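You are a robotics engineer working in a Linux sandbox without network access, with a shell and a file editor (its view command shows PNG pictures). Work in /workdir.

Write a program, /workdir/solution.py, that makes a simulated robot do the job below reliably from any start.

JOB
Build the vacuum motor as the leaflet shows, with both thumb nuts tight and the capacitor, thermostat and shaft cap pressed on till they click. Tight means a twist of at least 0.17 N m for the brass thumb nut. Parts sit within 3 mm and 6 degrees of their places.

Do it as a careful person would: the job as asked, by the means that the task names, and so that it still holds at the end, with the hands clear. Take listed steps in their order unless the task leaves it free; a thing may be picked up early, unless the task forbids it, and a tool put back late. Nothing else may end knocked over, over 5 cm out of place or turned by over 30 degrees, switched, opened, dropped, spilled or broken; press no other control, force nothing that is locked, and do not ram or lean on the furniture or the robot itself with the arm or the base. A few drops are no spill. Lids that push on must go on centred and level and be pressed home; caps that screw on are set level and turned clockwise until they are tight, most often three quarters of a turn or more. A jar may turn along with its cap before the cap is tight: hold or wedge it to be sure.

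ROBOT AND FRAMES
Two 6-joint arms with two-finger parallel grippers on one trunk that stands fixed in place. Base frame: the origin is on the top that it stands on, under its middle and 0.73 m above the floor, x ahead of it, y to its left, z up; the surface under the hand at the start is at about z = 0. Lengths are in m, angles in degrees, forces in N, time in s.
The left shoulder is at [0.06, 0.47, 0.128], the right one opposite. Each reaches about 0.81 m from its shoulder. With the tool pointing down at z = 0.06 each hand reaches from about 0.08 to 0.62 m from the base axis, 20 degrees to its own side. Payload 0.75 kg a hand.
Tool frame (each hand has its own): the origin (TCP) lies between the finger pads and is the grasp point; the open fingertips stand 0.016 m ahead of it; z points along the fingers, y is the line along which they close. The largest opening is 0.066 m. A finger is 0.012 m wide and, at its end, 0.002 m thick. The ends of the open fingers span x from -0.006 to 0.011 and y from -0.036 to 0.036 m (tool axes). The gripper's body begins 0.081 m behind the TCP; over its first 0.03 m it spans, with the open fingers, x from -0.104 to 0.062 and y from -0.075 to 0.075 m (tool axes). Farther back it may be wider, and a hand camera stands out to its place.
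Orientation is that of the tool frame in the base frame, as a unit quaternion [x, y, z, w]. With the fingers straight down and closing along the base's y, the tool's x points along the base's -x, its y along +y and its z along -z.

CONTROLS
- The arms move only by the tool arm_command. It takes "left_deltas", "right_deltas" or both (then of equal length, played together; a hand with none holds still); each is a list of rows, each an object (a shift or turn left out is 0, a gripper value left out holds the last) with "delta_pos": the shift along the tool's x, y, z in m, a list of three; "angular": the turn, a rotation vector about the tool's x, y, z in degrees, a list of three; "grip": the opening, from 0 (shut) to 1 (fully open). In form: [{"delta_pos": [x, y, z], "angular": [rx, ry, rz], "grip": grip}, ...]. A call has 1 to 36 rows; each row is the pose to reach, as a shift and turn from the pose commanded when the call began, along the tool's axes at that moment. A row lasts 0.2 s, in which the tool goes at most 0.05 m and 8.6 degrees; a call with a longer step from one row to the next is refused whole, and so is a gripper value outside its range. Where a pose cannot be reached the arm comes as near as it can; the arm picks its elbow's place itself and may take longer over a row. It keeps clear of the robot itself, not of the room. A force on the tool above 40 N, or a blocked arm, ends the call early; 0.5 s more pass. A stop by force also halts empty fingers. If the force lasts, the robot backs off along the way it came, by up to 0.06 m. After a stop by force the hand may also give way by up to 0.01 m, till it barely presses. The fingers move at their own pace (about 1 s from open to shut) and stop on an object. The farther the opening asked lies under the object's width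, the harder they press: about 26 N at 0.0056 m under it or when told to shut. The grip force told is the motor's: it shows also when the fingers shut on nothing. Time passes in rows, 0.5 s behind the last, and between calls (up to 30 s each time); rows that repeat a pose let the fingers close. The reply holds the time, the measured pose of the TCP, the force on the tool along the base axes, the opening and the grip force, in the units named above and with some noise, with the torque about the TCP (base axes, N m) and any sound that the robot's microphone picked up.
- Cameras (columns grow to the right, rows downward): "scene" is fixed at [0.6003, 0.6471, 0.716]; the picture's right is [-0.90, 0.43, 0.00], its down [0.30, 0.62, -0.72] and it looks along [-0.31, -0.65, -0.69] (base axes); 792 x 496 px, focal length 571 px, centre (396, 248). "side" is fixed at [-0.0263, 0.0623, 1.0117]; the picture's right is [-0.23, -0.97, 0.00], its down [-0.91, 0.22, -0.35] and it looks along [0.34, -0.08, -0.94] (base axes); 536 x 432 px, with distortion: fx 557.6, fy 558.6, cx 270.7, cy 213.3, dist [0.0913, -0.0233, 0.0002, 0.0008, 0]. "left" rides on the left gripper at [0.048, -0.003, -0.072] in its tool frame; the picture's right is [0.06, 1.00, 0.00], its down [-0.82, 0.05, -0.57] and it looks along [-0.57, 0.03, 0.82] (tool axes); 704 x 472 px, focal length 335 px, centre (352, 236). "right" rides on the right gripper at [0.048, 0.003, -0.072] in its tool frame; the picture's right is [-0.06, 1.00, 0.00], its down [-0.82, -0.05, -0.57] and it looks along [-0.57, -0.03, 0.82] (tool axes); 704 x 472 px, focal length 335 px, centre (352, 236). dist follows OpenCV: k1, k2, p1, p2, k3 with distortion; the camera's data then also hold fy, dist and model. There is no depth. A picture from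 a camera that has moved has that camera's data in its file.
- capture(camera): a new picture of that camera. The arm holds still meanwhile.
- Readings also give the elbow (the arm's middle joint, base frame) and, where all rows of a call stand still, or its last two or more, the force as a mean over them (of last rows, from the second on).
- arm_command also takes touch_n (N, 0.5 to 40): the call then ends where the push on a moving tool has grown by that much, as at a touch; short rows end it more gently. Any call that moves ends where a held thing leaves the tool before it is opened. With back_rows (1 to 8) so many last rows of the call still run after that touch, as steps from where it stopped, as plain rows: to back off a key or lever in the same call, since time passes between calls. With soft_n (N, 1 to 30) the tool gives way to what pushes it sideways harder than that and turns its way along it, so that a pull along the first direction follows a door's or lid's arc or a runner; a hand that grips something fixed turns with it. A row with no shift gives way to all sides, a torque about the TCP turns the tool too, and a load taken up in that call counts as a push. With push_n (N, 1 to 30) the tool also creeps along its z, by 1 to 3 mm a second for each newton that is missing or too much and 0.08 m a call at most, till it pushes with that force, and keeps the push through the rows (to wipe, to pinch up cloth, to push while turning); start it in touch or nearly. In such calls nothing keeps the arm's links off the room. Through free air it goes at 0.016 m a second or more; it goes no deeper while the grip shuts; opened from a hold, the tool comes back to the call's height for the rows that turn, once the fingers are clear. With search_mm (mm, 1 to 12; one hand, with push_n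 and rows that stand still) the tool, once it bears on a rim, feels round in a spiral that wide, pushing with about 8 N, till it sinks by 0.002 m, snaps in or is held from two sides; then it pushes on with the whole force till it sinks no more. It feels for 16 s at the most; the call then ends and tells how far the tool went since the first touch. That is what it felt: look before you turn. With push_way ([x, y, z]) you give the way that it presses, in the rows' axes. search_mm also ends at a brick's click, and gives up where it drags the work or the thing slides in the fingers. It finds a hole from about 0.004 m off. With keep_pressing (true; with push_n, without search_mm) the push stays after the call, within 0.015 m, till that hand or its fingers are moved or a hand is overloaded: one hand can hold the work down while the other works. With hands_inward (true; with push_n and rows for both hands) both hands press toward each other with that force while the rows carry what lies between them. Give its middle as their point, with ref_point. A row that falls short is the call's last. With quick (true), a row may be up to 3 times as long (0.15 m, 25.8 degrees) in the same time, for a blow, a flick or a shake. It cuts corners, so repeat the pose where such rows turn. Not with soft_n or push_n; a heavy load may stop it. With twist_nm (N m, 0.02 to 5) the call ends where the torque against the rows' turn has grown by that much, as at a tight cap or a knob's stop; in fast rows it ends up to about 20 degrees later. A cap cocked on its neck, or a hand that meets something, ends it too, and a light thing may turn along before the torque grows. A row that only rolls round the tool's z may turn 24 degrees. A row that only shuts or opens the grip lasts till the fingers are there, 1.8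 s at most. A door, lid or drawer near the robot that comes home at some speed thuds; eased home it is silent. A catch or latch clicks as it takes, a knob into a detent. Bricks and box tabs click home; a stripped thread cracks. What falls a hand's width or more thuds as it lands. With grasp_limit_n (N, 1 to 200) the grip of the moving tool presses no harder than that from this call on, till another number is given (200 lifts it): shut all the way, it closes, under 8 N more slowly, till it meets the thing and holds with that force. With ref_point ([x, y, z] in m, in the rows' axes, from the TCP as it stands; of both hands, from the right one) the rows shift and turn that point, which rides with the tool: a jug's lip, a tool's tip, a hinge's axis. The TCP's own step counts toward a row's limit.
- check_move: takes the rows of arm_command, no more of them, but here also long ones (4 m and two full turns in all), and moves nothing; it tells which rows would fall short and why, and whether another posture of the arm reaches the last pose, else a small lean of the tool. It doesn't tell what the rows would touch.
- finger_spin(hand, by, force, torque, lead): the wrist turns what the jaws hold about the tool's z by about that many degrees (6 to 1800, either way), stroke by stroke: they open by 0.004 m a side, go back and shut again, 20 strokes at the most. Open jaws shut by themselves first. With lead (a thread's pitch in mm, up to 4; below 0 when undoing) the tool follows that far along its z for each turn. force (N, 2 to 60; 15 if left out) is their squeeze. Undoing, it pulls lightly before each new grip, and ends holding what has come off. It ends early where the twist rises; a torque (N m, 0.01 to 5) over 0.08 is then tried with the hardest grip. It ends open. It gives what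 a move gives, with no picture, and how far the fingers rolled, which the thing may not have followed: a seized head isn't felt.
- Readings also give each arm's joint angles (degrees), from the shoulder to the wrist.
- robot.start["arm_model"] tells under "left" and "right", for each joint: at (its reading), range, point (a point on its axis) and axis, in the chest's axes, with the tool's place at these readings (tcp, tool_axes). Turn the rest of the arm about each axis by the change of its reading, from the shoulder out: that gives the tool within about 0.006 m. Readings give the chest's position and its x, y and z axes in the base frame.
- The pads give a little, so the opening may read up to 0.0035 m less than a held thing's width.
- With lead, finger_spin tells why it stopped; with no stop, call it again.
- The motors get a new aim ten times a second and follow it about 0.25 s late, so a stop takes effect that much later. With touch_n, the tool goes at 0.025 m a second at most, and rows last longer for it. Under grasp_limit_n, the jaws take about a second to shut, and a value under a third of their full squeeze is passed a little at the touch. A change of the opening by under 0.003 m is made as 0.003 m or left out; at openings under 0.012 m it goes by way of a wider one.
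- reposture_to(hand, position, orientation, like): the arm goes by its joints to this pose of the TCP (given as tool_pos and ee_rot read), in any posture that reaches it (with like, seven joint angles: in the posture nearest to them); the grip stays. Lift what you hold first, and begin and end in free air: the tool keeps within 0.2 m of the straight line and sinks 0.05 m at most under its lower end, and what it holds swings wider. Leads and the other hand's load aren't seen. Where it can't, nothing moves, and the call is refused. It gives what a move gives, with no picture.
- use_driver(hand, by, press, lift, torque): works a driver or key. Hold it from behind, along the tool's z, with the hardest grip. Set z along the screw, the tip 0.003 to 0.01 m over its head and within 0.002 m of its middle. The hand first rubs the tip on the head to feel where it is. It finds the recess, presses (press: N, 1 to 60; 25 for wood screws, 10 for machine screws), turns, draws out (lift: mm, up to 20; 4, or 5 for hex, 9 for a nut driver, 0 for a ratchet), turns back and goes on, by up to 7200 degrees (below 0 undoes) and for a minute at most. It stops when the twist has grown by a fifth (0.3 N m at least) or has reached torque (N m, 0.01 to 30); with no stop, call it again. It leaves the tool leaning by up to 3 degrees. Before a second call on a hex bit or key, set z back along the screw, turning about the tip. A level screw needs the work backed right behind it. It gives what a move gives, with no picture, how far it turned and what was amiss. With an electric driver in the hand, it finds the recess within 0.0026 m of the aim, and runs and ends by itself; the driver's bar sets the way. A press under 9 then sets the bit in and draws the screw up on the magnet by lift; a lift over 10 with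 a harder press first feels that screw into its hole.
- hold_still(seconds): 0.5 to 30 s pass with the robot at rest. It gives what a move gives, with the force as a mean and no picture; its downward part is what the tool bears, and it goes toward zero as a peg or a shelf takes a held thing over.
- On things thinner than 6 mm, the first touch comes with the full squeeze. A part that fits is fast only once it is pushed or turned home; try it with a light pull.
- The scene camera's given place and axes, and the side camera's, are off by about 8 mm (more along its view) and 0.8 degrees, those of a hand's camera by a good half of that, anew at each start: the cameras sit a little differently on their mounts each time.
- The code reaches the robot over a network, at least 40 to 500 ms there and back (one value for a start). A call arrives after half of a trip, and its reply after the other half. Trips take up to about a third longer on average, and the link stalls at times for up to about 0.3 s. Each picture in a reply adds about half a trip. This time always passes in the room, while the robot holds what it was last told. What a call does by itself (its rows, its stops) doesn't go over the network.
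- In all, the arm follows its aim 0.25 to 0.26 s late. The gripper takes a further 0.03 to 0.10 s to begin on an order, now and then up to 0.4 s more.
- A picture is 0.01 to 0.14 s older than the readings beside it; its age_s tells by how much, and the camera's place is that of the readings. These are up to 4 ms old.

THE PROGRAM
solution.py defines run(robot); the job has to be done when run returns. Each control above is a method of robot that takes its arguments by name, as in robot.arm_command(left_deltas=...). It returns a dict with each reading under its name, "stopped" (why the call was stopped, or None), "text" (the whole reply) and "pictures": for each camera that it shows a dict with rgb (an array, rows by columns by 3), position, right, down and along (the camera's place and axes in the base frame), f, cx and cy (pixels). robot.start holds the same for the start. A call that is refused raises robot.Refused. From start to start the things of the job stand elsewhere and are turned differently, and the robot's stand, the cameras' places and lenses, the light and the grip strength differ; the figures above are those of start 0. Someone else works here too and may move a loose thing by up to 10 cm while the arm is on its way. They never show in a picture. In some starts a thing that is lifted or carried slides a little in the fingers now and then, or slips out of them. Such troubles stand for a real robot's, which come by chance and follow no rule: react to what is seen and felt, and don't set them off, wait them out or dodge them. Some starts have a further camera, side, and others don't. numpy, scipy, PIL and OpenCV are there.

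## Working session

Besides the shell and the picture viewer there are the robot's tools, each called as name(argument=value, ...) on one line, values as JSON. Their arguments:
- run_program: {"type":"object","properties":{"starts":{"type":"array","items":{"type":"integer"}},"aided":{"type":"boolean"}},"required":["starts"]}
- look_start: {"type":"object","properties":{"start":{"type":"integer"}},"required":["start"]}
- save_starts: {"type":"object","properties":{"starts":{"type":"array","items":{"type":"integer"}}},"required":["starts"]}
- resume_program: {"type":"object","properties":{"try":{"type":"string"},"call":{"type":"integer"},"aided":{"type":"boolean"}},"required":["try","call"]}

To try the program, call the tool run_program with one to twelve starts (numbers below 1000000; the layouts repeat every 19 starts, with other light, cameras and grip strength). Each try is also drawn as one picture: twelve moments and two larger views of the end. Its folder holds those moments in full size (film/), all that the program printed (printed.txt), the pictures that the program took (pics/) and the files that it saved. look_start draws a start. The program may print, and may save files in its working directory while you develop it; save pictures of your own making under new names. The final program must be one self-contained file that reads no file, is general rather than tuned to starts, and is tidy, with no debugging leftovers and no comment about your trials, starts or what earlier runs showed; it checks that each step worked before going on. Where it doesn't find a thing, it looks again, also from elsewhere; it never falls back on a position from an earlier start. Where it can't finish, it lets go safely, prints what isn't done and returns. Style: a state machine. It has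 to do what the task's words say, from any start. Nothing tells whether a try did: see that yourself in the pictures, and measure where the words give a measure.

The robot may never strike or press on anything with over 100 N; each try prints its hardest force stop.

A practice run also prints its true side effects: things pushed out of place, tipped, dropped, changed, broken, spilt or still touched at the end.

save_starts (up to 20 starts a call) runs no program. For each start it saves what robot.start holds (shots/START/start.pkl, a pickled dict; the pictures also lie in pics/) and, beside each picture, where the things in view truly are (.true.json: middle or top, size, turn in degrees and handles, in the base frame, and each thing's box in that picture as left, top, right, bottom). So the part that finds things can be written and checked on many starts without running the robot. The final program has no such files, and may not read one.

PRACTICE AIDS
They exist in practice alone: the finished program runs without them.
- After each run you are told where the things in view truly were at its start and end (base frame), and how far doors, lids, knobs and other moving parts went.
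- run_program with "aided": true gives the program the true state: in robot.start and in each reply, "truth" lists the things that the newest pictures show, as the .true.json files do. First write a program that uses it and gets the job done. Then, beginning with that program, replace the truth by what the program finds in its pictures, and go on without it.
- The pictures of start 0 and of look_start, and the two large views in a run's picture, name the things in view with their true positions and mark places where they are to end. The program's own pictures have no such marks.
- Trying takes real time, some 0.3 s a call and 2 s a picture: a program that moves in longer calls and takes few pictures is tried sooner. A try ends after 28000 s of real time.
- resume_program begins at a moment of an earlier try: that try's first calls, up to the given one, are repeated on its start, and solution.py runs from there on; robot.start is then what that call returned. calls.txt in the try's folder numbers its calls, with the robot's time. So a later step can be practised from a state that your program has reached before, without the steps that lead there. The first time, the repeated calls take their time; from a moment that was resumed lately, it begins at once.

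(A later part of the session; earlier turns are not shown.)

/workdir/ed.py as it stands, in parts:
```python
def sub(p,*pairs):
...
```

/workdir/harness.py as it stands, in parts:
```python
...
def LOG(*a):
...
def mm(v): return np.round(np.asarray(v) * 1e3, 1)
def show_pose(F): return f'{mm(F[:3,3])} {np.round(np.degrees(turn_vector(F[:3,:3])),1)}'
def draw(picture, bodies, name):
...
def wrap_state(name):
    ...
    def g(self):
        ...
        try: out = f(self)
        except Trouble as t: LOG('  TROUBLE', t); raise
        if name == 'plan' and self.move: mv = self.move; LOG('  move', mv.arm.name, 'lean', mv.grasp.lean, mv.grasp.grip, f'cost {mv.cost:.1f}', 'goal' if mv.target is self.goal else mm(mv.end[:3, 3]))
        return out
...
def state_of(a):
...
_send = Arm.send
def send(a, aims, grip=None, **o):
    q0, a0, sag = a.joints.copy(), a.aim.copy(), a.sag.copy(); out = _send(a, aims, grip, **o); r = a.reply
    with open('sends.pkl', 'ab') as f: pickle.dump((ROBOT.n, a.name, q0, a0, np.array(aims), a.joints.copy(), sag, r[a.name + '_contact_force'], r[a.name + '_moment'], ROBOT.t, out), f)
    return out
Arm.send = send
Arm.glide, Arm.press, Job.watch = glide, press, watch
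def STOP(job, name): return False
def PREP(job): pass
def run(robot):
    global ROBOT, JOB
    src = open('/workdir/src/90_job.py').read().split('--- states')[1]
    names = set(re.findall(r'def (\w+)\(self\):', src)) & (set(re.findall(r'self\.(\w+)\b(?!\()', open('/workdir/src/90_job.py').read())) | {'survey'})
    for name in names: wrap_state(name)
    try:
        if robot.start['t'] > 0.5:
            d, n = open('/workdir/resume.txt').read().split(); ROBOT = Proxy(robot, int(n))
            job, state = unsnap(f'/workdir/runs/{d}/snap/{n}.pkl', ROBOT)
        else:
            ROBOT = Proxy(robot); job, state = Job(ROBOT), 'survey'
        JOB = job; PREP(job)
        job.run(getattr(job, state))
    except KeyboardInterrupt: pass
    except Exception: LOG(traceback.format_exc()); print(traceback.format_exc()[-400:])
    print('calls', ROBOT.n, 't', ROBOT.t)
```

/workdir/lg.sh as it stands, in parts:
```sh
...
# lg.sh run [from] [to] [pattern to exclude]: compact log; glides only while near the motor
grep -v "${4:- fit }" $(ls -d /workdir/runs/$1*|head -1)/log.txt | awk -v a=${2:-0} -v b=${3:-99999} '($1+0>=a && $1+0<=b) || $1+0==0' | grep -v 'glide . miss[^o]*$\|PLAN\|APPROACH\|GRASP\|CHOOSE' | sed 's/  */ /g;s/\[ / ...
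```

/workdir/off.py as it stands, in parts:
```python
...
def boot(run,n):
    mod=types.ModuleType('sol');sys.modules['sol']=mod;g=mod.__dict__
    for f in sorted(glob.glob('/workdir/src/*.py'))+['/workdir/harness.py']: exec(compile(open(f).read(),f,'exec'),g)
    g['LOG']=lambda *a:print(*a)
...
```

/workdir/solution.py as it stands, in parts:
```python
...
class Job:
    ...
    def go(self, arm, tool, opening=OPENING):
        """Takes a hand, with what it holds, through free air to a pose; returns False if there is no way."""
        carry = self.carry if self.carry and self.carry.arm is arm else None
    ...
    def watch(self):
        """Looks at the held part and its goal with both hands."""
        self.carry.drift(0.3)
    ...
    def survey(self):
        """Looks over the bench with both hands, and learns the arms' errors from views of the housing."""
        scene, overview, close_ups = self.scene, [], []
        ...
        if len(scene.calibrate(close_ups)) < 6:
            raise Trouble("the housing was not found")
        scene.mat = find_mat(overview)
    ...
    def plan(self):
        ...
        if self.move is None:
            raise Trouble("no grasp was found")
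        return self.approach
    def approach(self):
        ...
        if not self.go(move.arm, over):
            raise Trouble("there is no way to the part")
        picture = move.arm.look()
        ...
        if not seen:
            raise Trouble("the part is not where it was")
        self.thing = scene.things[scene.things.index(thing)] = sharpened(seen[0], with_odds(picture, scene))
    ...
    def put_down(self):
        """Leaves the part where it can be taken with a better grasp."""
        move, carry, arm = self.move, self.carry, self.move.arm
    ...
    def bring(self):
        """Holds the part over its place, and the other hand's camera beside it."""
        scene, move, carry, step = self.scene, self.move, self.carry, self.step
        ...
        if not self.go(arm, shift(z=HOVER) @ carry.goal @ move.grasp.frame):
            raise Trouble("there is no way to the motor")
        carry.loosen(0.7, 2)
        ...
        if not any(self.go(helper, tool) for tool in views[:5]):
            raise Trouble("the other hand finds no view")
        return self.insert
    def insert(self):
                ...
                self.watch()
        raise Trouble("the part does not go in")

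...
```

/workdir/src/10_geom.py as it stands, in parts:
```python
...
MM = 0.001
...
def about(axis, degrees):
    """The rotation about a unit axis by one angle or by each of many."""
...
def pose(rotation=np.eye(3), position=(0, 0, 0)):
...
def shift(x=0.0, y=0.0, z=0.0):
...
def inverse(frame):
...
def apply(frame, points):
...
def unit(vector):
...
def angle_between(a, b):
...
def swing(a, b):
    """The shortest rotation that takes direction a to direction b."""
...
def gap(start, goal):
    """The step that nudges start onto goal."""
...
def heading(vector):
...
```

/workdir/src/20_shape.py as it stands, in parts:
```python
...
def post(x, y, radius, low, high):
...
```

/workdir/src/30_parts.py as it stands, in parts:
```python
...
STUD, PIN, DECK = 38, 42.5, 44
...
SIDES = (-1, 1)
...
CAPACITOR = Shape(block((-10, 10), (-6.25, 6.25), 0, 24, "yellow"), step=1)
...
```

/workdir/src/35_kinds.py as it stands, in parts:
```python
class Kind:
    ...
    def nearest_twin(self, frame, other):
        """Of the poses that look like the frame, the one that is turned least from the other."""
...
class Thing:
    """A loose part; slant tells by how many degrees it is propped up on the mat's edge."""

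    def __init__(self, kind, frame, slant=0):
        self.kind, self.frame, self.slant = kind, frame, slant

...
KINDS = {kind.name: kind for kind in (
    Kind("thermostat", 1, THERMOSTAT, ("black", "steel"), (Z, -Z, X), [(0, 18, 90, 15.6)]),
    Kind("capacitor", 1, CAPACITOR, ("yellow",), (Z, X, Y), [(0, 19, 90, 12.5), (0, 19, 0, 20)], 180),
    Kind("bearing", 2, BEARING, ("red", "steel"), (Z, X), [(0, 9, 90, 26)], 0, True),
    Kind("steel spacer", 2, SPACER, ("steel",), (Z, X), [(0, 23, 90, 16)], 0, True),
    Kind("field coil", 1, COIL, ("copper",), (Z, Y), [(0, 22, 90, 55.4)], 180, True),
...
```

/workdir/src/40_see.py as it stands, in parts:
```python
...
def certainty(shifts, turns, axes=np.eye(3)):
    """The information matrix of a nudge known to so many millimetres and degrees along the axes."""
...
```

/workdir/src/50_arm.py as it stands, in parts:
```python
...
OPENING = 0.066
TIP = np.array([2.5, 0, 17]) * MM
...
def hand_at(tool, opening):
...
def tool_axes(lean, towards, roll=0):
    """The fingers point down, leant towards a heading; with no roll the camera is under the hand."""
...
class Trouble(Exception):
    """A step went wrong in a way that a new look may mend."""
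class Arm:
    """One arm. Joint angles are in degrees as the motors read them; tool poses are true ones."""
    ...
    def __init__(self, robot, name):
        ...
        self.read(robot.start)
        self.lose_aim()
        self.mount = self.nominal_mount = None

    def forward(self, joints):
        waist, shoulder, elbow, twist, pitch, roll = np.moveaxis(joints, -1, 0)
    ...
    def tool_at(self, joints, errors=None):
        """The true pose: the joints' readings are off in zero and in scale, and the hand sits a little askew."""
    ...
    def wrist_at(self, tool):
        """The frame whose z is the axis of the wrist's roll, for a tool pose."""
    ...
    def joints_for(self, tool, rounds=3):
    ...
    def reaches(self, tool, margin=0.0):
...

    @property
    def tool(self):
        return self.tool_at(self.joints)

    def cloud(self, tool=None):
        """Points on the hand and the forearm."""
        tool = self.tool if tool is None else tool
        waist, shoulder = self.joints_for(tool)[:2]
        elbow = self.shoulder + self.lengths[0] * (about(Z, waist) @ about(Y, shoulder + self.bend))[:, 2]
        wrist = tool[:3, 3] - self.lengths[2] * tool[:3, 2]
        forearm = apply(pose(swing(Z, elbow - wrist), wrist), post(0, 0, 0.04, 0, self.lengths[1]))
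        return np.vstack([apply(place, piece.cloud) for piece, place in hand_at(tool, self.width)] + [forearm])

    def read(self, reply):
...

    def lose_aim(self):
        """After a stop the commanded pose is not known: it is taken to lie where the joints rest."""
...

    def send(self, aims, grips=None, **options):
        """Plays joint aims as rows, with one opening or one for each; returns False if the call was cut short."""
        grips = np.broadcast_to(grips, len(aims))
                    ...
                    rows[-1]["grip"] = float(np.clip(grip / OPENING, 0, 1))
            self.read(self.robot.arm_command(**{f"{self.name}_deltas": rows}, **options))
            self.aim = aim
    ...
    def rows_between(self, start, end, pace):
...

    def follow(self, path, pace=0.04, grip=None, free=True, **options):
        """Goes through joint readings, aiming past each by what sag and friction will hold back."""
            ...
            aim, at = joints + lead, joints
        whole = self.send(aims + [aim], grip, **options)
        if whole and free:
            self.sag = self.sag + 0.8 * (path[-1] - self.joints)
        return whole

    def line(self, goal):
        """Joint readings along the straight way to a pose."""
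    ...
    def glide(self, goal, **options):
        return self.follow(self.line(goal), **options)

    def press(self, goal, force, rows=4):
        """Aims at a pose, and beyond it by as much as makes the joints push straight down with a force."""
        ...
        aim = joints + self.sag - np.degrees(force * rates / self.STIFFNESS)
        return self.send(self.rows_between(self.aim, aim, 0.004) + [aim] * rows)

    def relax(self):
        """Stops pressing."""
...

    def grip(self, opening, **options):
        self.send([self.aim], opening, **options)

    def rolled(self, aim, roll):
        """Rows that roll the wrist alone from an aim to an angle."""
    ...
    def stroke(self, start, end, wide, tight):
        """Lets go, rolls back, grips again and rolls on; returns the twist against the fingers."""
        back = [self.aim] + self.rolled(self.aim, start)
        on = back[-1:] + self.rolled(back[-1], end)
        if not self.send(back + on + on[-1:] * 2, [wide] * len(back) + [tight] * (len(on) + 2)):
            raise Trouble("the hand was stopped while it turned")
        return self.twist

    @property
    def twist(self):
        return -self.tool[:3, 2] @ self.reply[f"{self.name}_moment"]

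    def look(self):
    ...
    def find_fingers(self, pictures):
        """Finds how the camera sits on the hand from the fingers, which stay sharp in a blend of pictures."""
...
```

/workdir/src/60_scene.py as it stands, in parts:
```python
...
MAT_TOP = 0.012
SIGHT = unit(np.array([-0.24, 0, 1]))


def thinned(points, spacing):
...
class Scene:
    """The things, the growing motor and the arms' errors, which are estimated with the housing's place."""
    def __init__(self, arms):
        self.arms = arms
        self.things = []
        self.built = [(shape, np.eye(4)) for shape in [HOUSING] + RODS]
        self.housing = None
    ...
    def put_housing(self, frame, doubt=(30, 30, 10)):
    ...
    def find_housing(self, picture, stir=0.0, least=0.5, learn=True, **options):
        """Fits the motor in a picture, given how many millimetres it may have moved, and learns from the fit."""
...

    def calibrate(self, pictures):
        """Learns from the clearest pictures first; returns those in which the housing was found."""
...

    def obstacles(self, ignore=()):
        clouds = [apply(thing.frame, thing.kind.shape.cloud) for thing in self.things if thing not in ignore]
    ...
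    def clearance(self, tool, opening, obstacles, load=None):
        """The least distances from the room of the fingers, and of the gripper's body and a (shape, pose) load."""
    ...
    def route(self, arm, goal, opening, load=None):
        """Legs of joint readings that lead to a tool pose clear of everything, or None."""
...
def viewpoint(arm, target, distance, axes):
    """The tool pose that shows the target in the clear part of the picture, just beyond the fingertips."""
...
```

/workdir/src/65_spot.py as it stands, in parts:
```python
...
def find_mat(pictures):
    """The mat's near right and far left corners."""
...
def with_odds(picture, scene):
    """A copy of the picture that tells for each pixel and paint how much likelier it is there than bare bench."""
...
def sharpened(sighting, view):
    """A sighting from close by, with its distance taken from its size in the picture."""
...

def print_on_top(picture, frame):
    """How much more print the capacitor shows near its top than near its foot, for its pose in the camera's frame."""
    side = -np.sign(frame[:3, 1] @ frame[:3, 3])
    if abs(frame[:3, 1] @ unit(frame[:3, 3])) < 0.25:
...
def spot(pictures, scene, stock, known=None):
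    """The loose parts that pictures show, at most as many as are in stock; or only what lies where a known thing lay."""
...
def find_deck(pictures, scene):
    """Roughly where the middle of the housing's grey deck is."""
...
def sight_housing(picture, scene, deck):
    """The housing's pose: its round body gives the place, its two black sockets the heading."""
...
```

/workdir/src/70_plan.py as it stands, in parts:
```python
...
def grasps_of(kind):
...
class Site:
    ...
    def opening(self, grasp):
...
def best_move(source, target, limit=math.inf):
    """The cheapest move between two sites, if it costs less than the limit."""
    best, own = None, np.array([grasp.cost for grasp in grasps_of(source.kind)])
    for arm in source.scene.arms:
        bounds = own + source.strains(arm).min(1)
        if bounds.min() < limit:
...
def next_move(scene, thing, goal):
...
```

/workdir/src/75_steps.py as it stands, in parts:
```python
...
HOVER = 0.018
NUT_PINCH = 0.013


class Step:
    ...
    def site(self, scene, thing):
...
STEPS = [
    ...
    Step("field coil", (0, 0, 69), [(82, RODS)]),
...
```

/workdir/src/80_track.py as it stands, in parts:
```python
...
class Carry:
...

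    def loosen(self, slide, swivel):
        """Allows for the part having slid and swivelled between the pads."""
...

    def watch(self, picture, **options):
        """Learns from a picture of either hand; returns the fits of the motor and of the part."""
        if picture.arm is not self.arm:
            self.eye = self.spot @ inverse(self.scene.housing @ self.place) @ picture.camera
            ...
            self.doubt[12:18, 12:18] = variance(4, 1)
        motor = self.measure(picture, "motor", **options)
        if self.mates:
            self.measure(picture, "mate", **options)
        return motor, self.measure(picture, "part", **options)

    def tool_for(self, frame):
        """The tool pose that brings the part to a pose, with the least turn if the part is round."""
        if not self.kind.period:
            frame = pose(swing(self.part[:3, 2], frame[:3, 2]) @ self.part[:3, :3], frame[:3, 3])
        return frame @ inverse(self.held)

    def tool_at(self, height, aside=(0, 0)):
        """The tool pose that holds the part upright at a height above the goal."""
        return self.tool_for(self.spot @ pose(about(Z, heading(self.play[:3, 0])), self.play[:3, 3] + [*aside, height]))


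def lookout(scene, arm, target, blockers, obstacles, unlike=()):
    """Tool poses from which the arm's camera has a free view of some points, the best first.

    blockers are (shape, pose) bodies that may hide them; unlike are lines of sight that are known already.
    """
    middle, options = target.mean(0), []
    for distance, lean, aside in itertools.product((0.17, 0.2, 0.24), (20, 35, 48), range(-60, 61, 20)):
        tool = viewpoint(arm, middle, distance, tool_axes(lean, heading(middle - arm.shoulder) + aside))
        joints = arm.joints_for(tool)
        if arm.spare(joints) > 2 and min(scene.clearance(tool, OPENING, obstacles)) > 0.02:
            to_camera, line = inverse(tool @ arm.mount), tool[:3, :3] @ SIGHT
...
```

```bash
cd /workdir && cp -r src src_bak_028 && cat > src/90_job.py <<'E'


# ---------------------------------------------------------------- the job

SURVEY = [(0.24, 0.42, 0.22, -10), (0.37, 0.40, 0.22, -5), (0.37, 0.22, 0.235, 3), (0.33, 0.07, 0.235, 7),
          (0.22, 0.05, 0.235, 0), (0.12, 0.07, 0.23, 0), (0.11, 0.24, 0.22, -5), (0.24, 0.24, 0.225, -10)]
HOUSING_VIEWS = [(0.28, 12, 0, 0), (0.25, 22, 0, 85), (0.25, 28, 50, 0), (0.34, 42, 0, 0), (0.25, 28, -50, 0),
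                 (0.25, 22, 0, -85), (0.23, 32, 0, -150)]
ATTEMPTS = 6


class Job:
    """The state machine: each state is a method that returns the next one. Trouble in any state leads to recover."""

    def __init__(self, robot):
        self.robot = robot
        self.arms = [Arm(robot, name) for name in ("left", "right")]
        self.scene = Scene(self.arms)
        self.todo, self.unseen, self.troubles = list(STEPS), [], []
        self.thing = self.goal = self.move = self.carry = self.seat = self.sweep = None
        self.gates, self.tours, self.moves, self.turned, self.released = [], 0, 0, 0, False

    def run(self, state):
        while state:
            try:
                state = state()
            except (Trouble, self.robot.Refused) as trouble:
                self.troubles.append(str(trouble))
                state = self.recover if len(self.troubles) < ATTEMPTS + 3 else self.report

    @property
    def step(self):
        return self.todo[0]

    # ------------------------------------------------------------ going and looking

    def go(self, arm, tool, opening=OPENING):
        """Takes a hand, with what it holds, through free air to a pose; returns False if there is no way."""
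        carry = self.carry if self.carry and self.carry.arm is arm else None
        load = carry and (carry.kind.shape, carry.held)
        legs = self.scene.route(arm, tool, carry.grasp.width if carry else max(opening, arm.width), load)
        for leg in legs or ():
            arm.follow(leg, 0.03 if carry else 0.04, None if carry else opening)
        return legs is not None

    def park(self, arm):
        home = pose(tool_axes(0, 0), (0.25, arm.side * 0.42, 0.25))
        if np.linalg.norm(gap(arm.tool, home)[:3]) > 0.03 and not self.go(arm, home):
            raise Trouble("there is no way to the arm's resting place")

    def view(self, arm, tools):
        """A picture from the first of the poses that the hand can get to, or None."""
        obstacles = self.scene.obstacles()
        for tool in tools:
            if arm.reaches(tool) and min(self.scene.clearance(tool, OPENING, obstacles)) > 0.02 and self.go(arm, tool):
                return arm.look()
        return None

    def tour(self, arm):
        """Pictures of the arm's half of the bench; no two tours take them from the same places."""
        aside = 0.03 * about(Z, 137.5 * self.tours)[:, 0] * (self.tours > 0)
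        turned = 20 * math.sin(2 * self.tours)
        pictures = [self.view(arm, [pose(tool_axes(lean, turned), aside + (x, arm.side * y, z + up)) for up in (0, 0.025, 0.05)])
                    for x, y, z, lean in SURVEY]
        return [picture for picture in pictures if picture]

    def watch(self):
        """Looks at the held part and its goal with both hands."""
        carry = self.carry
        carry.drift(0.3)
        own, other = carry.arm.look(), self.scene.other(carry.arm).look()
        carry.check(own)
        if not any([carry.watch(own), carry.watch(other)]):
            raise Trouble("the motor is not where it was")

    def let_go(self, opening, rise):
        arm, self.carry = self.carry.arm, None
        arm.grip(opening)
        arm.glide(shift(z=rise) @ arm.tool, pace=0.015)

    def lay(self, site, frame):
        """Leaves the held part on the bench."""
        carry, arm = self.carry, self.carry.arm
        if not self.go(arm, shift(z=0.035) @ carry.tool_for(frame, carry.grasp.frame)):
            raise Trouble("there is no way to the part's resting place")
        carry.check(arm.look())
        tool = carry.tool_for(frame)
        arm.glide(shift(z=0.008) @ tool, pace=0.01)
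        arm.glide(shift(z=-0.004) @ tool, pace=0.004, free=False)
        arm.relax()
        self.thing = Thing(carry.kind, carry.part)
        self.scene.things.append(self.thing)
        self.let_go(site.opening(carry.grasp), site.rise)

    # ------------------------------------------------------------ states: finding

    def survey(self):
        """Looks over the bench with both hands, and learns the arms' errors from views of the housing."""
        scene, overview, close_ups = self.scene, [], []
        for arm in self.arms[::-1]:
            arm.jump(pose(tool_axes(10, -arm.side * 30), (0.28, arm.side * 0.3, 0.27)))
            self.park(arm)
        for arm in self.arms:
            pictures = self.tour(arm)
            arm.find_fingers(pictures)
            overview += pictures
            deck = find_deck(overview, scene) if scene.housing is None else apply(scene.housing, DECK * MM * Z)
            for distance, lean, aside, roll in HOUSING_VIEWS:
                axes = tool_axes(lean, heading(deck - arm.shoulder) + arm.side * aside, arm.side * roll)
                picture = self.view(arm, [viewpoint(arm, deck, distance, axes)])
                if picture:
                    close_ups.append(picture)
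                    if scene.housing is None:
                        scene.put_housing(sight_housing(picture, scene, deck))
            self.park(arm)
        self.tours += 1
        if len(scene.calibrate(close_ups)) < 6:
            self.scene = Scene(self.arms)
            raise Trouble("the housing was not found")
        scene.mat = find_mat(overview)
        return self.choose if self.take_stock(overview) else self.search

    def search(self):
        """Looks over the bench anew, a second time from other places if a part is missing."""
        pictures = []
        for _ in range(2):
            for arm in self.arms:
                pictures += self.tour(arm)
                self.park(arm)
            self.tours += 1
            self.scene.find_motor(pictures)
            if self.take_stock(pictures):
                break
        kind = self.step.kind
        if self.released and sum(thing.kind is kind for thing in self.scene.things) < sum(step.kind is kind for step in self.todo):
            self.unseen.append(kind.name)
            return self.tick_off
        self.released = False
        return self.choose

    def take_stock(self, pictures):
        """Finds the loose parts in pictures; returns whether all are there."""
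        stock = {kind: sum(step.kind is kind for step in self.todo) if kind.grips else 1 for kind in KINDS.values()}
        self.scene.things = spot(pictures, self.scene, stock)
        return sum(bool(thing.kind.grips) for thing in self.scene.things) == len(self.todo)

    # ------------------------------------------------------------ states: fetching

    def choose(self):
        """Picks the part for the next step."""
        goal = apply(self.scene.housing @ self.step.place, np.zeros(3))
        things = [thing for thing in self.scene.things if thing.kind is self.step.kind]
        if not things:
            raise Trouble("the part was not found")
        self.thing, self.moves = min(things, key=lambda thing: np.linalg.norm(thing.centre - goal)), 0
        return self.plan

    def plan(self):
        """Plans the part's next move: to the motor, or to a place where it can be taken with a better grasp."""
        self.goal, self.moves = self.step.site(self.scene, self.thing), self.moves + 1
        self.move = next_move(self.scene, self.thing, self.goal)
        if self.move is None or self.moves > 12:
            raise Trouble("no grasp was found")
        return self.approach

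    def approach(self):
        """Looks at the part from near by and from over it; plans anew if it lies otherwise than was thought."""
        scene, move, thing, arm = self.scene, self.move, self.thing, self.move.arm
        self.park(scene.other(arm))
        over = shift(z=move.source.rise) @ move.start @ move.grasp.frame
        near = self.view(arm, [viewpoint(arm, thing.centre, away + thing.kind.shape.radius, over[:3, :3]) for away in (0.15, 0.2)])
        if not self.go(arm, over):
            raise Trouble("there is no way to the part")
        pictures = [picture for picture in (near, arm.look()) if picture]
        seen = spot(pictures, scene, {thing.kind: 1}, thing)
        found = seen and sharpened(seen[0], with_odds(pictures[-1], scene))
        if not found or found.quality < 0.3:
            raise Trouble("the part is not where it was")
        self.thing = scene.things[scene.things.index(thing)] = found
        if thing.kind.shape is CAPACITOR:
            self.read_print(pictures, thing)
        start = thing.kind.nearest_twin(found.frame, move.start)
        if np.linalg.norm(found.centre - thing.centre) > 0.008 or np.linalg.norm(gap(start, move.start)[3:]) > 0.12:
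            return self.plan
        move.start = start
        return self.grasp

    def read_print(self, pictures, before):
        """Finds the capacitor's printed end, from the side if need be."""
        scene, thing, arm = self.scene, self.thing, self.move.arm
        thing.mark = before.mark * (before.frame[:3, 2] @ thing.frame[:3, 2]) + sum(print_on_top(picture, scene, thing) for picture in pictures)
        if abs(thing.mark) < 0.04:
            over, cloud = arm.tool, apply(thing.frame, CAPACITOR.cloud[::9])
            views = lookout(scene, arm, cloud, scene.bodies(), scene.obstacles(), [thing.frame[:3, 0], thing.frame[:3, 2]])
            for first in (0, 4, 8):
                picture = abs(thing.mark) < 0.04 and self.view(arm, views[first:first + 4])
                thing.mark += print_on_top(picture, scene, thing) if picture else 0
            self.go(arm, over)
        if thing.mark < 0:
            thing.frame, thing.mark = thing.frame @ thing.kind.over, -thing.mark

    def grasp(self):
        """Takes the part, lifts it and looks how it sits in the fingers."""
        move, arm = self.move, self.move.arm
        tool = move.start @ move.grasp.frame
        up = unit(Z - tool[2, 1] * tool[:3, 1])
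        arm.glide(shift(*up * 0.025) @ tool, grip=move.source.opening(move.grasp))
        arm.glide(shift(*up * 0.008) @ tool, pace=0.008)
        arm.glide(tool, pace=0.005, free=False)
        arm.relax()
        arm.grip(0)
        self.scene.things.remove(self.thing)
        self.carry = Carry(self.scene, move)
        arm.glide(shift(z=0.035) @ tool, pace=0.01)
        self.carry.check(arm.look())
        return self.bring if move.target is self.goal else self.put_down

    def put_down(self):
        """Leaves the part where it can be taken with a better grasp."""
        mark = self.thing.mark
        self.lay(self.move.target, self.move.end)
        self.thing.mark = mark
        return self.plan

    # ------------------------------------------------------------ states: fitting

    def bring(self):
        """Holds the part over its place, and the other hand's camera beside it."""
        scene, move, carry, step = self.scene, self.move, self.carry, self.step
        arm, helper = move.arm, scene.other(move.arm)
        self.seat, self.gates = shift(z=-step.drop) @ inverse(scene.housing) @ move.end, list(step.gates)
        height, mates = self.gates[0]
        carry.aim_at(shift(z=height) @ self.seat, mates)
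        if not self.go(arm, shift(z=HOVER) @ carry.tool_for(carry.goal, move.grasp.frame)):
            raise Trouble("there is no way to the motor")
        lowest = shift(z=-HOVER - height) @ arm.tool
        obstacles = np.vstack([scene.obstacles(), arm.cloud(), arm.cloud(lowest), apply(carry.part, carry.kind.shape.cloud)])
        target = apply(carry.goal, post(0, 0, 0.008, 0.002, 0.015))
        views = lookout(scene, helper, target, hand_at(arm.tool, move.grasp.width) + scene.bodies(), obstacles,
                        [target.mean(0) - (arm.tool @ arm.mount)[:3, 3]])
        if not any(self.go(helper, tool) for tool in views[:8]):
            raise Trouble("the other hand finds no view")
        return self.insert

    def insert(self):
        """Takes the part through its next gate; where it meets a rim, tries places round about."""
        carry, arm = self.carry, self.carry.arm
        height, mates = self.gates[0]
        carry.aim_at(shift(z=height) @ self.seat, mates)
        self.watch()
        arm.glide(carry.tool_at(0.010), pace=0.008)
        self.watch()
        for attempt in range(16):
            aside = 0.0005 * math.sqrt(attempt) * about(Z, 137.5 * attempt)[:2, 0]
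            arm.glide(carry.tool_at(0.004, aside), pace=0.004)
            if carry.sink(-0.004, aside, 0.0018):
                del self.gates[0]
                return self.insert if self.gates else self.lower
            arm.glide(carry.tool_at(0.010, aside), pace=0.008, free=False)
            if attempt % 3 == 2:
                self.watch()
        raise Trouble("the part does not go in")

    def lower(self):
        """Takes the part down to its seat, or a nut to the start of its thread."""
        carry, arm, step = self.carry, self.carry.arm, self.step
        aside, slack = carry.offset[:2, 3], {"rest": 0.004, "click": 0.006, "screw": 0.005}[step.ending]
        bottom = -THREAD_START - 0.002 if step.ending == "screw" else step.drop - step.gates[-1][0] - 0.002
        for attempt in range(6):
            stages = np.arange(bottom, carry.offset[2, 3] - 0.004, 0.015)[:0:-1]
            if all(carry.sink(stage, aside, 0.004) for stage in stages) and carry.sink(bottom, aside, slack):
                return {"rest": self.release, "click": self.click, "screw": self.centre}[step.ending]
            aside = aside / 2 + 0.001 * about(Z, 137.5 * attempt)[:2, 0]
            arm.glide(carry.tool_at(min(carry.offset[2, 3] + 0.006, -0.001), aside), pace=0.004, free=False)
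            self.watch()
        raise Trouble("the part sticks on its way down")

    def click(self):
        """Presses harder and harder until the part is heard to click."""
        carry, arm = self.carry, self.carry.arm
        for force in (12, 17, 22, 27, 32, 36):
            if not arm.clicked:
                arm.press(carry.tool_at(-self.step.gates[-1][0], carry.offset[:2, 3]), force)
        if not arm.clicked:
            raise Trouble("the part does not click")
        return self.release

    def centre(self):
        """Sets the wrist's axis on that of the nut, and finds how far the hand can roll."""
        scene, carry, arm = self.scene, self.carry, self.carry.arm
        wide = carry.grasp.width + 0.006
        arm.relax()
        arm.grip(wide)
        wrist = arm.wrist_at(arm.tool)
        axes = swing(wrist[:3, 2], -carry.spot[:3, 2]) @ wrist[:3, :3]
        arm.glide(pose(axes, carry.goal[:3, 3] - axes[:, 2] * TIP[2]) @ inverse(wrist) @ arm.tool, pace=0.003)
        obstacles, self.sweep, self.turned = scene.obstacles(), [], 0
        for way in SIDES:
            joints = arm.joints
            for _ in range(18):
                further = joints + way * 5 * np.eye(6)[5]
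                if abs(further[5]) < 163 and min(scene.clearance(arm.tool_at(further), wide, obstacles)) > 0.0015:
                    joints = further
            self.sweep.append(joints[5] + way * 2)
        return self.screw

    def screw(self):
        """Runs the nut down by one stroke, with a grip so light that it slips once the nut has landed."""
        arm, width = self.carry.arm, self.carry.grasp.width
        arm.stroke(*self.sweep, width + 0.006, width - 0.003)
        self.turned += np.ptp(self.sweep)
        if arm.width < width - 0.0027:
            raise Trouble("the nut is not between the fingers")
        return self.tighten if arm.twist > 0.11 or self.turned > 2500 else self.screw

    def tighten(self):
        """Turns on in small steps with the hardest grip until the twist is well over what counts as tight."""
        arm, (start, end), most = self.carry.arm, self.sweep, 0
        for _ in range(5):
            arm.stroke(start, start + 2, self.carry.grasp.width + 0.006, 0)
            while arm.aim[5] < end and arm.twist < FULL_TWIST:
                arm.send(arm.rolled(arm.aim, min(arm.aim[5] + 3 + 30 * (FULL_TWIST - arm.twist), end)) * 3)
                most = max(most, arm.twist)
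            self.turned += arm.aim[5] - start
            if max(most, arm.twist) > LEAST_TWIST:
                return self.release
            if most < 0.11 and self.turned < 2500:
                return self.screw
        raise Trouble("the nut does not get tight")

    def release(self):
        self.carry.arm.relax()
        self.released = True
        self.let_go(self.goal.opening(self.move.grasp), self.goal.rise)
        return self.inspect

    def inspect(self):
        """Checks that the part sits in its place, from further places if it is not seen at once."""
        scene, shape, arm = self.scene, self.step.kind.shape, self.move.arm
        if any([scene.shows(each.look(), shape, self.seat) for each in self.arms]):
            return self.tick_off
        self.park(scene.other(arm))
        views = lookout(scene, arm, apply(scene.housing @ self.seat, shape.cloud[::9]), scene.bodies(), scene.obstacles())
        for first in (0, 6, 12):
            picture = self.view(arm, views[first:first + 6])
            if picture and scene.shows(picture, shape, self.seat):
                return self.tick_off
        raise Trouble("the part is not seen in its place")

    def tick_off(self):
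        self.scene.built.append((self.todo.pop(0).kind.shape, self.seat))
        self.scene.failed.clear()
        self.troubles, self.released = [], False
        for arm in self.arms:
            arm.sounds.clear()
        return self.choose if self.todo else self.retire

    # ------------------------------------------------------------ states: mending and ending

    def recover(self):
        """Gets the hands out of the work, lays back what is held, and starts the step afresh with a new look."""
        carry, move = self.carry, self.move
        if move:
            self.scene.failed.append((move.arm, move.grasp))
        if carry and (self.turned or not carry.holds or len(self.troubles) > ATTEMPTS):
            self.let_go(min(carry.grasp.width + 0.008, OPENING), carry.way_up(self.step) + 0.03)
        elif carry:
            carry.arm.glide(shift(z=carry.way_up(self.step)) @ carry.arm.tool, pace=0.008, free=False)
            self.park(self.scene.other(carry.arm))
            self.lay(move.source, move.start)
        self.move, self.gates, self.turned = None, [], 0
        for arm in self.arms:
            self.park(arm)
            arm.jump(arm.tool)
            arm.sounds.clear()
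        return self.report if len(self.troubles) >= ATTEMPTS else self.survey if self.scene.housing is None else self.search

    def retire(self):
        for arm in self.arms:
            self.park(arm)
        return self.report

    def report(self):
        if self.todo:
            print(f"Stopped, since {self.troubles[-1]}. Not fitted: {', '.join(step.kind.name for step in self.todo)}.")
        else:
            print("The motor is built.")
        if self.unseen:
            print(f"Fitted, but not seen in place afterwards: {', '.join(self.unseen)}.")


def run(robot):
    job = Job(robot)
    job.run(job.survey)
E
python3 - <<'E'
from ed import sub
sub('src/75_steps.py',("NUT_PINCH = 0.013\n","THREAD_START = 0.006\nLEAST_TWIST, FULL_TWIST = 0.245, 0.30\n"))
sub('src/50_arm.py',
('''    def lose_aim(self):''','''    @property
    def clicked(self):
        return self.sounds[-1:] in (["snap"], ["click"])

    def jump(self, tool):
        """Goes through free air to a pose in such a way that the commanded pose is known afterwards."""
        aim = self.joints_for(tool) + self.SAG
        frame = self.forward(aim)
        self.read(self.robot.reposture_to(hand=self.name, position=frame[:3, 3].tolist(), like=np.insert(aim, 2, 0).tolist(),
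                                          orientation=Rotation.from_matrix(frame[:3, :3]).as_quat().tolist()))
        self.aim, self.sag = aim, self.SAG.copy()

    def lose_aim(self):'''),
('''with one opening or one for each; returns False if the call was cut short."""''','''with one opening or one for each."""'''),
('''                self.lose_aim()
                return False
        return True
''','''                self.lose_aim()
                raise Trouble("the arm was stopped")
'''),
('''        whole = self.send(aims + [aim], grip, **options)
        if whole and free:
            self.sag = self.sag + 0.8 * (path[-1] - self.joints)
        return whole
''','''        self.send(aims + [aim], grip)
        if free:
            self.sag = self.sag + 0.8 * (path[-1] - self.joints)
'''),
('grip=None, free=True, **options):','grip=None, free=True):'),
('def send(self, aims, grips=None, **options):','def send(self, aims, grips=None):'),('rows}, **options))','rows}))'),
('        return self.follow(self.line(goal), **options)','        self.follow(self.line(goal), **options)'),
('        return self.send(self.rows_between(self.aim, aim, 0.004)','        self.send(self.rows_between(self.aim, aim, 0.004)'),
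('''    def grip(self, opening, **options):
        self.send([self.aim], opening, **options)''','''    def grip(self, opening):
        self.send([self.aim], opening)'''),
('''grips again and rolls on; returns the twist against the fingers."""''','''grips again and rolls on."""'''),
('''        if not self.send(back + on + on[-1:] * 2, [wide] * len(back) + [tight] * (len(on) + 2)):
            raise Trouble("the hand was stopped while it turned")
        return self.twist
''','''        self.send(back + on + on[-1:] * 2, [wide] * len(back) + [tight] * (len(on) + 2))
'''),
('''    def twist(self):
''','''    def twist(self):
        """The torque against a clockwise turn, with the wrist's own friction in it."""
'''))
sub('src/35_kinds.py',('''slant tells by how many degrees it is propped up on the mat's edge."""''','''slant tells by how many degrees it is propped up on the mat's edge, mark how sure its top is."""'''),
('self.kind, self.frame, self.slant = kind, frame, slant','self.kind, self.frame, self.slant, self.mark = kind, frame, slant, 0.0'))
sub('src/65_spot.py',('''def print_on_top(picture, frame):
    """How much more print the capacitor shows near its top than near its foot, for its pose in the camera's frame."""
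''','''def print_on_top(picture, scene, capacitor):
    """How much more print the capacitor shows near its top than near its foot."""
    frame = inverse(picture.camera) @ sharpened(capacitor, with_odds(picture, scene)).frame
'''))
sub('src/60_scene.py',
('''        self.things = []
''','''        self.things, self.failed = [], []
'''),
('''    def calibrate(self, pictures):''','''    def find_motor(self, pictures):
        """Finds the motor again in pictures of the bench."""
        centre = apply(self.housing, DECK * MM * Z)
        ranked = sorted(pictures, key=lambda picture: angle_between(apply(inverse(picture.camera), centre), SIGHT_IN_PICTURE))
        if not any([self.find_housing(picture, stir=4 * (rank == 0) + 1, slide=20, tries=18) for rank, picture in enumerate(ranked[:3])]):
            deck = find_deck(pictures, self)
            ranked = sorted(pictures, key=lambda picture: angle_between(apply(inverse(picture.camera), deck), SIGHT_IN_PICTURE))
            before = self.housing
            self.put_housing(sight_housing(ranked[0], self, deck))
            if not self.calibrate(ranked[:4]):
                self.put_housing(before)

    def shows(self, picture, shape, seat):
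        """Whether a picture shows a part at its seat on the motor."""
        motor = self.find_housing(picture, stir=2, least=0.42, tries=9, screens=[(shape, inverse(picture.camera) @ self.housing @ seat)])
        if motor is None:
            return False
        expected, screens = motor.frame @ seat, [(member, motor.frame @ place) for member, place in self.built]
        found = fit(picture, [(shape, np.eye(4))], expected, certainty(1.2, 1.5), screens, tries=9)
        return found.score > 0.5 and found.shown > 0.4 and np.linalg.norm(gap(expected @ shift(*shape.centre), found.frame @ shift(*shape.centre))[:3]) < 0.003

    def calibrate(self, pictures):'''),
('''    def obstacles(self, ignore=()):''','''    def bodies(self):
        return [(shape, self.housing @ place) for shape, place in self.built]

    def obstacles(self, ignore=()):'''),
('SIGHT = unit(np.array([-0.24, 0, 1]))\n','SIGHT = unit(np.array([-0.24, 0, 1]))\nSIGHT_IN_PICTURE = np.array([0, -0.2, 1])\n'))
sub('src/70_plan.py',
('''    best, own = None, np.array([grasp.cost for grasp in grasps_of(source.kind)])
    for arm in source.scene.arms:
''','''    best = None
    for arm in source.scene.arms:
        own = np.array([grasp.cost + 0.7 * sum(used is arm and abs(failed.lean - grasp.lean) < 12 for used, failed in source.scene.failed)
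                        for grasp in grasps_of(source.kind)])
'''))
sub('src/80_track.py',
('''    def watch(self, picture, **options):
        """Learns from a picture of either hand; returns the fits of the motor and of the part."""
''','''    def check(self, picture):
        """Finds the part in its own hand's picture, whether it has stayed put in the fingers or slid."""
        slid = copy.copy(self)
        slid.doubt = self.doubt.copy()
        slid.loosen(3, 6)
        self.loosen(0.3, 1)
        near, far = self.measure(picture, "part", tries=9), slid.measure(picture, "part", slide=30, tries=24)
        if not self.holds or not (near or far):
            raise Trouble("the part is not in the fingers")
        if far and far.score > (near.score + 0.05 if near else 0):
            vars(self).update(vars(slid))

    def watch(self, picture):
        """Learns from a picture of either hand; returns whether it showed the motor."""
'''),
('''        motor = self.measure(picture, "motor", **options)
        if self.mates:
            self.measure(picture, "mate", **options)
        return motor, self.measure(picture, "part", **options)

    def tool_for(self, frame):
        """The tool pose that brings the part to a pose, with the least turn if the part is round."""
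        if not self.kind.period:
            frame = pose(swing(self.part[:3, 2], frame[:3, 2]) @ self.part[:3, :3], frame[:3, 3])
        return frame @ inverse(self.held)
''','''        motor = self.measure(picture, "motor", tries=9)
        if motor and self.mates:
            self.measure(picture, "mate", tries=9)
        if motor and picture.arm is not self.arm:
            self.measure(picture, "part", tries=9)
        return motor is not None

    def tool_for(self, frame, grasp=None):
        """The tool pose that brings the part to a pose; a round part leaves the hand turned as it is, or as a grasp has it."""
        if not self.kind.period:
            part = self.part if grasp is None else frame @ grasp @ self.held
            frame = pose(swing(part[:3, 2], frame[:3, 2]) @ part[:3, :3], frame[:3, 3])
        return frame @ inverse(self.held)
'''),
('''self.play[:3, 3] + [*aside, height]))
''','''self.play[:3, 3] + [*aside, height]))

    def sink(self, height, aside, slack):
        """Lowers the part to a height above the goal, with a little more push if it lags; returns whether it got there."""
        self.arm.glide(self.tool_at(height, aside), pace=0.004, free=False)
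        if 0 < self.offset[2, 3] - height - slack < 0.0025:
            self.arm.shove(self.tool_at(self.offset[2, 3] - 0.003, self.offset[:2, 3]))
        return self.offset[2, 3] < height + slack

    def way_up(self, step):
        """How far the part has to rise to be free of the motor."""
        return max(step.gates[0][0] + HOVER + step.place[2, 3] - self.place[2, 3] - self.offset[2, 3], 0) if self.members else 0
'''),
('''    def loosen(self, slide, swivel):''','''    @property
    def holds(self):
        return self.arm.width > 0.4 * self.grasp.width

    def loosen(self, slide, swivel):'''))
sub('src/50_arm.py',('''    def press(self, goal''','''    def shove(self, goal):
        """Moves the aim on by as much as a pose lies from the present one."""
        aim = self.aim + self.joints_for(goal) - self.joints
        self.send(self.rows_between(self.aim, aim, 0.003) + [aim])

    def press(self, goal'''))
sub('harness.py',
('''def send(a, aims, grip=None, **o):
    q0, a0, sag = a.joints.copy(), a.aim.copy(), a.sag.copy(); out = _send(a, aims, grip, **o); r = a.reply''','''def send(a, aims, grip=None):
    q0, a0, sag = a.joints.copy(), a.aim.copy(), a.sag.copy(); out = _send(a, aims, grip); r = a.reply'''),
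("Arm.send = send\n","""Arm.send = send
_shove, _stroke, _shows, _check, _pot = Arm.shove, Arm.stroke, Scene.shows, Carry.check, print_on_top
def shove(a, goal): _shove(a, goal); LOG('   shove', state_of(a))
def stroke(a, *p):
    _stroke(a, *p); w = inverse(JOB.carry.goal) @ a.wrist_at(a.tool) @ shift(z=TIP[2]); LOG(f'   stroke {JOB.turned:.0f} tips{mm(w[:3,3])} tw{a.twist:.2f} w{a.width*1e3:.1f}')
_fit = fit; _last = [None]
def fit(*a, **o): _last[0] = (_fit(*a, **o), a); return _last[0][0]
def shows(sc, picture, shape, seat):
    out = _shows(sc, picture, shape, seat); f, a = _last[0]
    if len(a[1]) == 1:
        _drawn[1].append((a[1], f.frame, a[4])); draw(picture, _drawn[1], f'{ROBOT.n:04d}_{picture.arm.name}')
        LOG(f'  SHOWS {picture.arm.name[0]} {out} {f.score:.2f} shown {f.shown:.2f}', show_pose(inverse(a[2] @ shift(*shape.centre)) @ f.frame @ shift(*shape.centre)))
    else: LOG(f'  SHOWS {picture.arm.name[0]} no motor {f.score:.2f} shown {f.shown:.2f}')
    return out
def check(c, picture):
    before = c.held; _check(c, picture); LOG('  CHECK held', show_pose(c.grasp.frame @ c.held), f'w{c.arm.width*1e3:.1f}', 'SLID' if np.linalg.norm(gap(before @ shift(*c.kind.shape.centre), c.held @ shift(*c.kind.shape.centre))[:3]) > 0.0025 else '')
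def print_on_top(*a): o = _pot(*a); LOG(f'   print {o:.3f}'); return o
Arm.shove, Arm.stroke, Scene.shows, Carry.check = shove, stroke, shows, check
"""),
("src = open('/workdir/src/90_job.py').read().split('--- states')[1]","src = open('/workdir/src/90_job.py').read().split('--- states', 1)[1]"),
("        if name == 'plan' and","        if name == 'tighten': LOG(f'   twist {self.carry.arm.twist:.2f} turned {self.turned:.0f} sweep {np.ptp(self.sweep):.0f}')\n        if name == 'plan' and"),
("except Trouble as t: LOG('  TROUBLE', t); raise","except (Trouble, ROBOT.Refused) as t: LOG('  TROUBLE', t); print('TROUBLE', ROBOT.n, self.todo[0].kind.name if self.todo else '', name, t); raise"))
E
cat > exp.py <<'E'
def PREP(job):
    for k,v in dict(unseen=[],troubles=[],tours=1,moves=0,turned=0,released=False).items(): vars(job).setdefault(k,v)
    vars(job.scene).setdefault('failed',[])
    for t in job.scene.things: vars(t).setdefault('mark',0)
E
sed -i "s/glide . miss\[^o\]\*\$/glide . miss[^o]*\$\\\\|SCREW\\\\|TICK\\\\|INSPECT/" lg.sh; cat lg.sh
./build.sh harness.py exp.py; echo "028_start2 574" > resume.txt
```

```text
#!/bin/bash
# lg.sh run [from] [to] [pattern to exclude]: compact log; glides only while near the motor
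grep -v "${4:- fit }" $(ls -d /workdir/runs/$1*|head -1)/log.txt | awk -v a=${2:-0} -v b=${3:-99999} '($1+0>=a && $1+0<=b) || $1+0==0' | grep -v 'glide . miss[^o]*$\|PLAN\|APPROACH\|GRASP\|CHOOSE' | sed 's/  */ /g;s/\[ /[/g;s/ \]/]/g;s/glide . miss.* off /off /;s/ play \[0. 0. 0.\] \[0. 0. 0.\]//;s/ M\[[^]]*\]//' | cut -c1-170
2278 solution.py
```

resume_program(try="028_start2", call=574)

```text
start 2: the program ran to its end; ended at 2195 s after 432 calls; force stops 0; side effects: none; picture: runs/029_start2/film.png
truly, at the start (base frame, m): motor housing middle [0.318, 0.085, 0.092], turned -90.0 degrees; ball bearing middle [0.28, 0.214, 0.018], turned -18.0 degrees; ball bearing middle [0.374, -0.283, 0.018], turned 163.0 degrees; long steel spacer middle [0.175, 0.339, 0.016], turned -57.0 degrees; short nylon spacer middle [0.258, -0.179, 0.022], turned 114.0 degrees; long steel spacer middle [0.233, 0.31, 0.028], turned 87.0 degrees; short nylon spacer middle [0.398, -0.225, 0.022], turned 7.0 degrees; field coil middle [0.365, 0.412, 0.03], turned -96.0 degrees; armature middle [0.359, -0.046, 0.031], turned -71.0 degrees; brush plate middle [0.458, 0.3, 0.029], turned -90.0 degrees; carbon brush middle [0.345, 0.279, 0.021], turned -30.0 degrees; carbon brush middle [0.428, -0.134, 0.021], turned -139.0 degrees; end bracket middle [0.471, 0.138, 0.019], turned -107.0 degrees; cooling fan middle [0.331, -0.159, 0.024], turned 30.0 degrees; brass thumb nut middle [0.225, -0.065, 0.023], turned -51.0 degrees; brass thumb nut middle [0.484, -0.182, 0.023], turned 90.0 degrees
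truly, at the end (base frame, m): motor housing middle [0.318, 0.086, 0.092], turned -92.0 degrees; ball bearing middle [0.318, 0.086, 0.062], turned 162.0 degrees; ball bearing middle [0.374, -0.283, 0.018], turned 163.0 degrees; long steel spacer middle [0.317, 0.048, 0.072], turned 50.0 degrees; short nylon spacer middle [0.319, 0.125, 0.142], turned 129.0 degrees; long steel spacer middle [0.319, 0.124, 0.072], turned 74.0 degrees; short nylon spacer middle [0.317, 0.048, 0.142], turned 44.0 degrees; field coil middle [0.317, 0.087, 0.099], turned -92.0 degrees; armature middle [0.318, 0.086, 0.124], turned 135.0 degrees; brush plate middle [0.318, 0.087, 0.127], turned -91.0 degrees; carbon brush middle [0.286, 0.087, 0.142], turned 88.0 degrees; carbon brush middle [0.35, 0.087, 0.142], turned -92.0 degrees; end bracket middle [0.318, 0.085, 0.159], turned -91.0 degrees; cooling fan middle [0.331, -0.159, 0.024], turned 30.0 degrees; brass thumb nut middle [0.319, 0.124, 0.169], turned -59.0 degrees; brass thumb nut middle [0.317, 0.048, 0.169], turned 159.0 degrees
TROUBLE 658 thumb nut screw the arm was stopped
TROUBLE 734 thumb nut choose the part was not found
TROUBLE 800 thumb nut choose the part was not found
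TROUBLE 870 thumb nut choose the part was not found
TROUBLE 940 thumb nut choose the part was not found
TROUBLE 1004 thumb nut choose the part was not found
Stopped, since the part was not found. Not fitted: thumb nut, bearing, fan, shaft cap.
calls 1006 t 2195.1
```

```bash
cd /workdir && cat > lg.sh <<'E'
#!/bin/bash
# lg.sh run [from] [to] [pattern to exclude]: compact log; glides only while near the motor
grep -v "${4:- fit }" $(ls -d /workdir/runs/$1*|head -1)/log.txt | awk -v a=${2:-0} -v b=${3:-99999} '($1+0>=a && $1+0<=b) || $1+0==0' | grep -v 'glide . miss[^o]*$\|PLAN\|APPROACH\|GRASP\|CHOOSE\|SCREW\|TICK\|INSPECT\|LOWER\|RELEASE' | sed 's/  */ /g;s/\[ /[/g;s/ \]/]/g;s/glide . miss.* off /off /;s/ play \[0. 0. 0.\] \[0. 0. 0.\]//;s/ M\[[^]]*\]//' | cut -c1-${W:-170}
E
W=300 ./lg.sh 029 0 740
```

```text
574 0s TIGHTEN thumb nut cpu2
575 1279s stroke 2160 tips[1.1 1.3 0.7] tw0.10 w20.6
583 1291s twist 0.37 turned 2208 sweep 120
587 1296s SHOWS l True 0.73 shown 1.00 [1.3 -0.3 -0.7] [0.1 -0.4 -0.]
588 1296s SHOWS r True 0.61 shown 1.00 [-0.7 0.2 0.3] [0.2 -0.2 -0.]
588 1296s move right lean 10 (0, 17, 90, 22) cost 0.9 [136. 0. 0.]
593 1308s seen thumb nut q1.56 at [483.7 -181.7 24.2] was [483.8 -181.6 24.] tilt 0
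600 1320s CHECK held [2.3 -0.1 0.8] [-0.1 0.6 -0.] w20.6 
600 1320s PUT_DOWN thumb nut cpu4
602 1329s CHECK held [2.5 -0.1 0.7] [-0. 0.7 -0.] w20.6 
607 1340s move left lean 0 (0, 17, 90, 22) cost 1.4 goal
612 1353s seen thumb nut q1.22 at [136.7 -2.8 7.6] was [136.6 -2.4 8.5] tilt 0
619 1365s CHECK held [-1.5 -0. 1.9] [-0.1 1. 0.] w20.4 
619 1365s BRING thumb nut cpu6
622 1376s INSERT thumb nut cpu7
624 1376s CHECK held [-1.5 0. 1.9] [-0.1 1.1 0.] w20.4 
624 1376s WATCH [-1.9 -0.6 13.] [0.1 0. -0.3] play [-0. -0. -0.] [0. 0. -0.] held [-1.5 0. 1.9] [-0.1 1.1 0.]
625 1381s off [0.5 0.3 14.5] [0.1 -0.8 -0.2] F[-8.4, 14.1, -7.0] w20.4 
627 1381s CHECK held [-1.7 0. 1.9] [0. 1.5 -0.] w20.4 
627 1381s WATCH [1.3 0.1 15.2] [0.1 -0.5 -0.3] play [-0.1 0. -0.] [0. 0. -0.] held [-1.7 0. 2.1] [0. 1.6 -0.]
628 1385s off [-1.3 -0.3 0.5] [-0.1 0.5 -0.3] F[4.4, -7.6, -0.9] w20.4 
629 1387s off [-0.5 -0.2 -5.8] [-0. 0.3 -0.3] F[6.3, -12.2, 2.1] w20.4 
630 1388s off [-0.3 -0.1 -9.3] [-0. 0.3 -0.3] F[9.1, -16.7, 3.7] w20.4 
630 1388s CENTRE thumb nut cpu10
633 1393s off [-6.2 -0. -7.5] [0. 1.6 -0.3] F[-1.8, 1.3, 0.0] w28.4 
634 1397s stroke 0 tips[-1.3 1.4 1.3] tw0.10 w21.2
635 1402s stroke 94 tips[-1.5 1.4 0.4] tw0.04 w21.2
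636 1406s stroke 188 tips[-1.8 2.3 -0.9] tw0.07 w20.8
637 1411s stroke 282 tips[-1.3 1.1 -1.3] tw0.06 w20.8
638 1415s stroke 376 tips[-1.4 1.3 -1.5] tw0.06 w20.8
639 1420s stroke 470 tips[-1.5 1.6 -0.9] tw0.01 w20.8
640 1424s stroke 564 tips[-1.6 1.6 -1.3] tw0.05 w20.8
641 1429s stroke 658 tips[-1.5 1. -1.9] tw0.03 w20.8
642 1433s stroke 752 tips[-1.7 1.4 -2.1] tw0.07 w20.8
643 1437s stroke 846 tips[-1.6 0.9 -2.8] tw0.04 w20.8
644 1442s stroke 940 tips[-2. 1.9 -2.7] tw0.03 w20.8
645 1447s stroke 1034 tips[-1.9 1.6 -2.6] tw0.06 w20.8
646 1451s stroke 1128 tips[-1.6 0.9 -3.2] tw0.04 w20.8
647 1455s stroke 1222 tips[-1.7 1.2 -1.6] tw0.03 w20.8
648 1460s stroke 1316 tips[-1.6 0.7 -1.8] tw-0.01 w20.8
649 1464s stroke 1410 tips[-1.8 1.3 -1.9] tw-0.02 w20.8
650 1468s stroke 1504 tips[-1.7 1.2 -1.5] tw0.04 w20.8
651 1473s stroke 1598 tips[-1.7 0.8 -1.7] tw0.04 w20.8
652 1477s stroke 1692 tips[-1.6 0.8 -1.8] tw0.06 w20.8
653 1482s stroke 1786 tips[-1.7 1.6 -3.] tw0.08 w20.8
654 1486s stroke 1880 tips[-1.5 1.3 -2.5] tw0.01 w20.8
655 1490s stroke 1974 tips[-1.5 1.1 -2.7] tw0.05 w20.8
656 1495s stroke 2068 tips[-1.7 1.1 -1.7] tw0.07 w20.8
657 1499s stroke 2162 tips[-2.2 4.1 -2.1] tw0.06 w20.6
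658 1504s ! arm_command stopped in row 14 (left hand): the held thing left the tool; the commanded pose is now the measured one ['stopped in row 14 (left hand): the held thing left the tool; the commanded pose is now the measured one']
658 1504s TROUBLE the arm was stopped
658 1504s RECOVER thumb nut cpu10
664 1519s SEARCH thumb nut cpu10
734 1639s TROUBLE the part was not found
734 1639s RECOVER thumb nut cpu46
736 1662s SEARCH thumb nut cpu46
```

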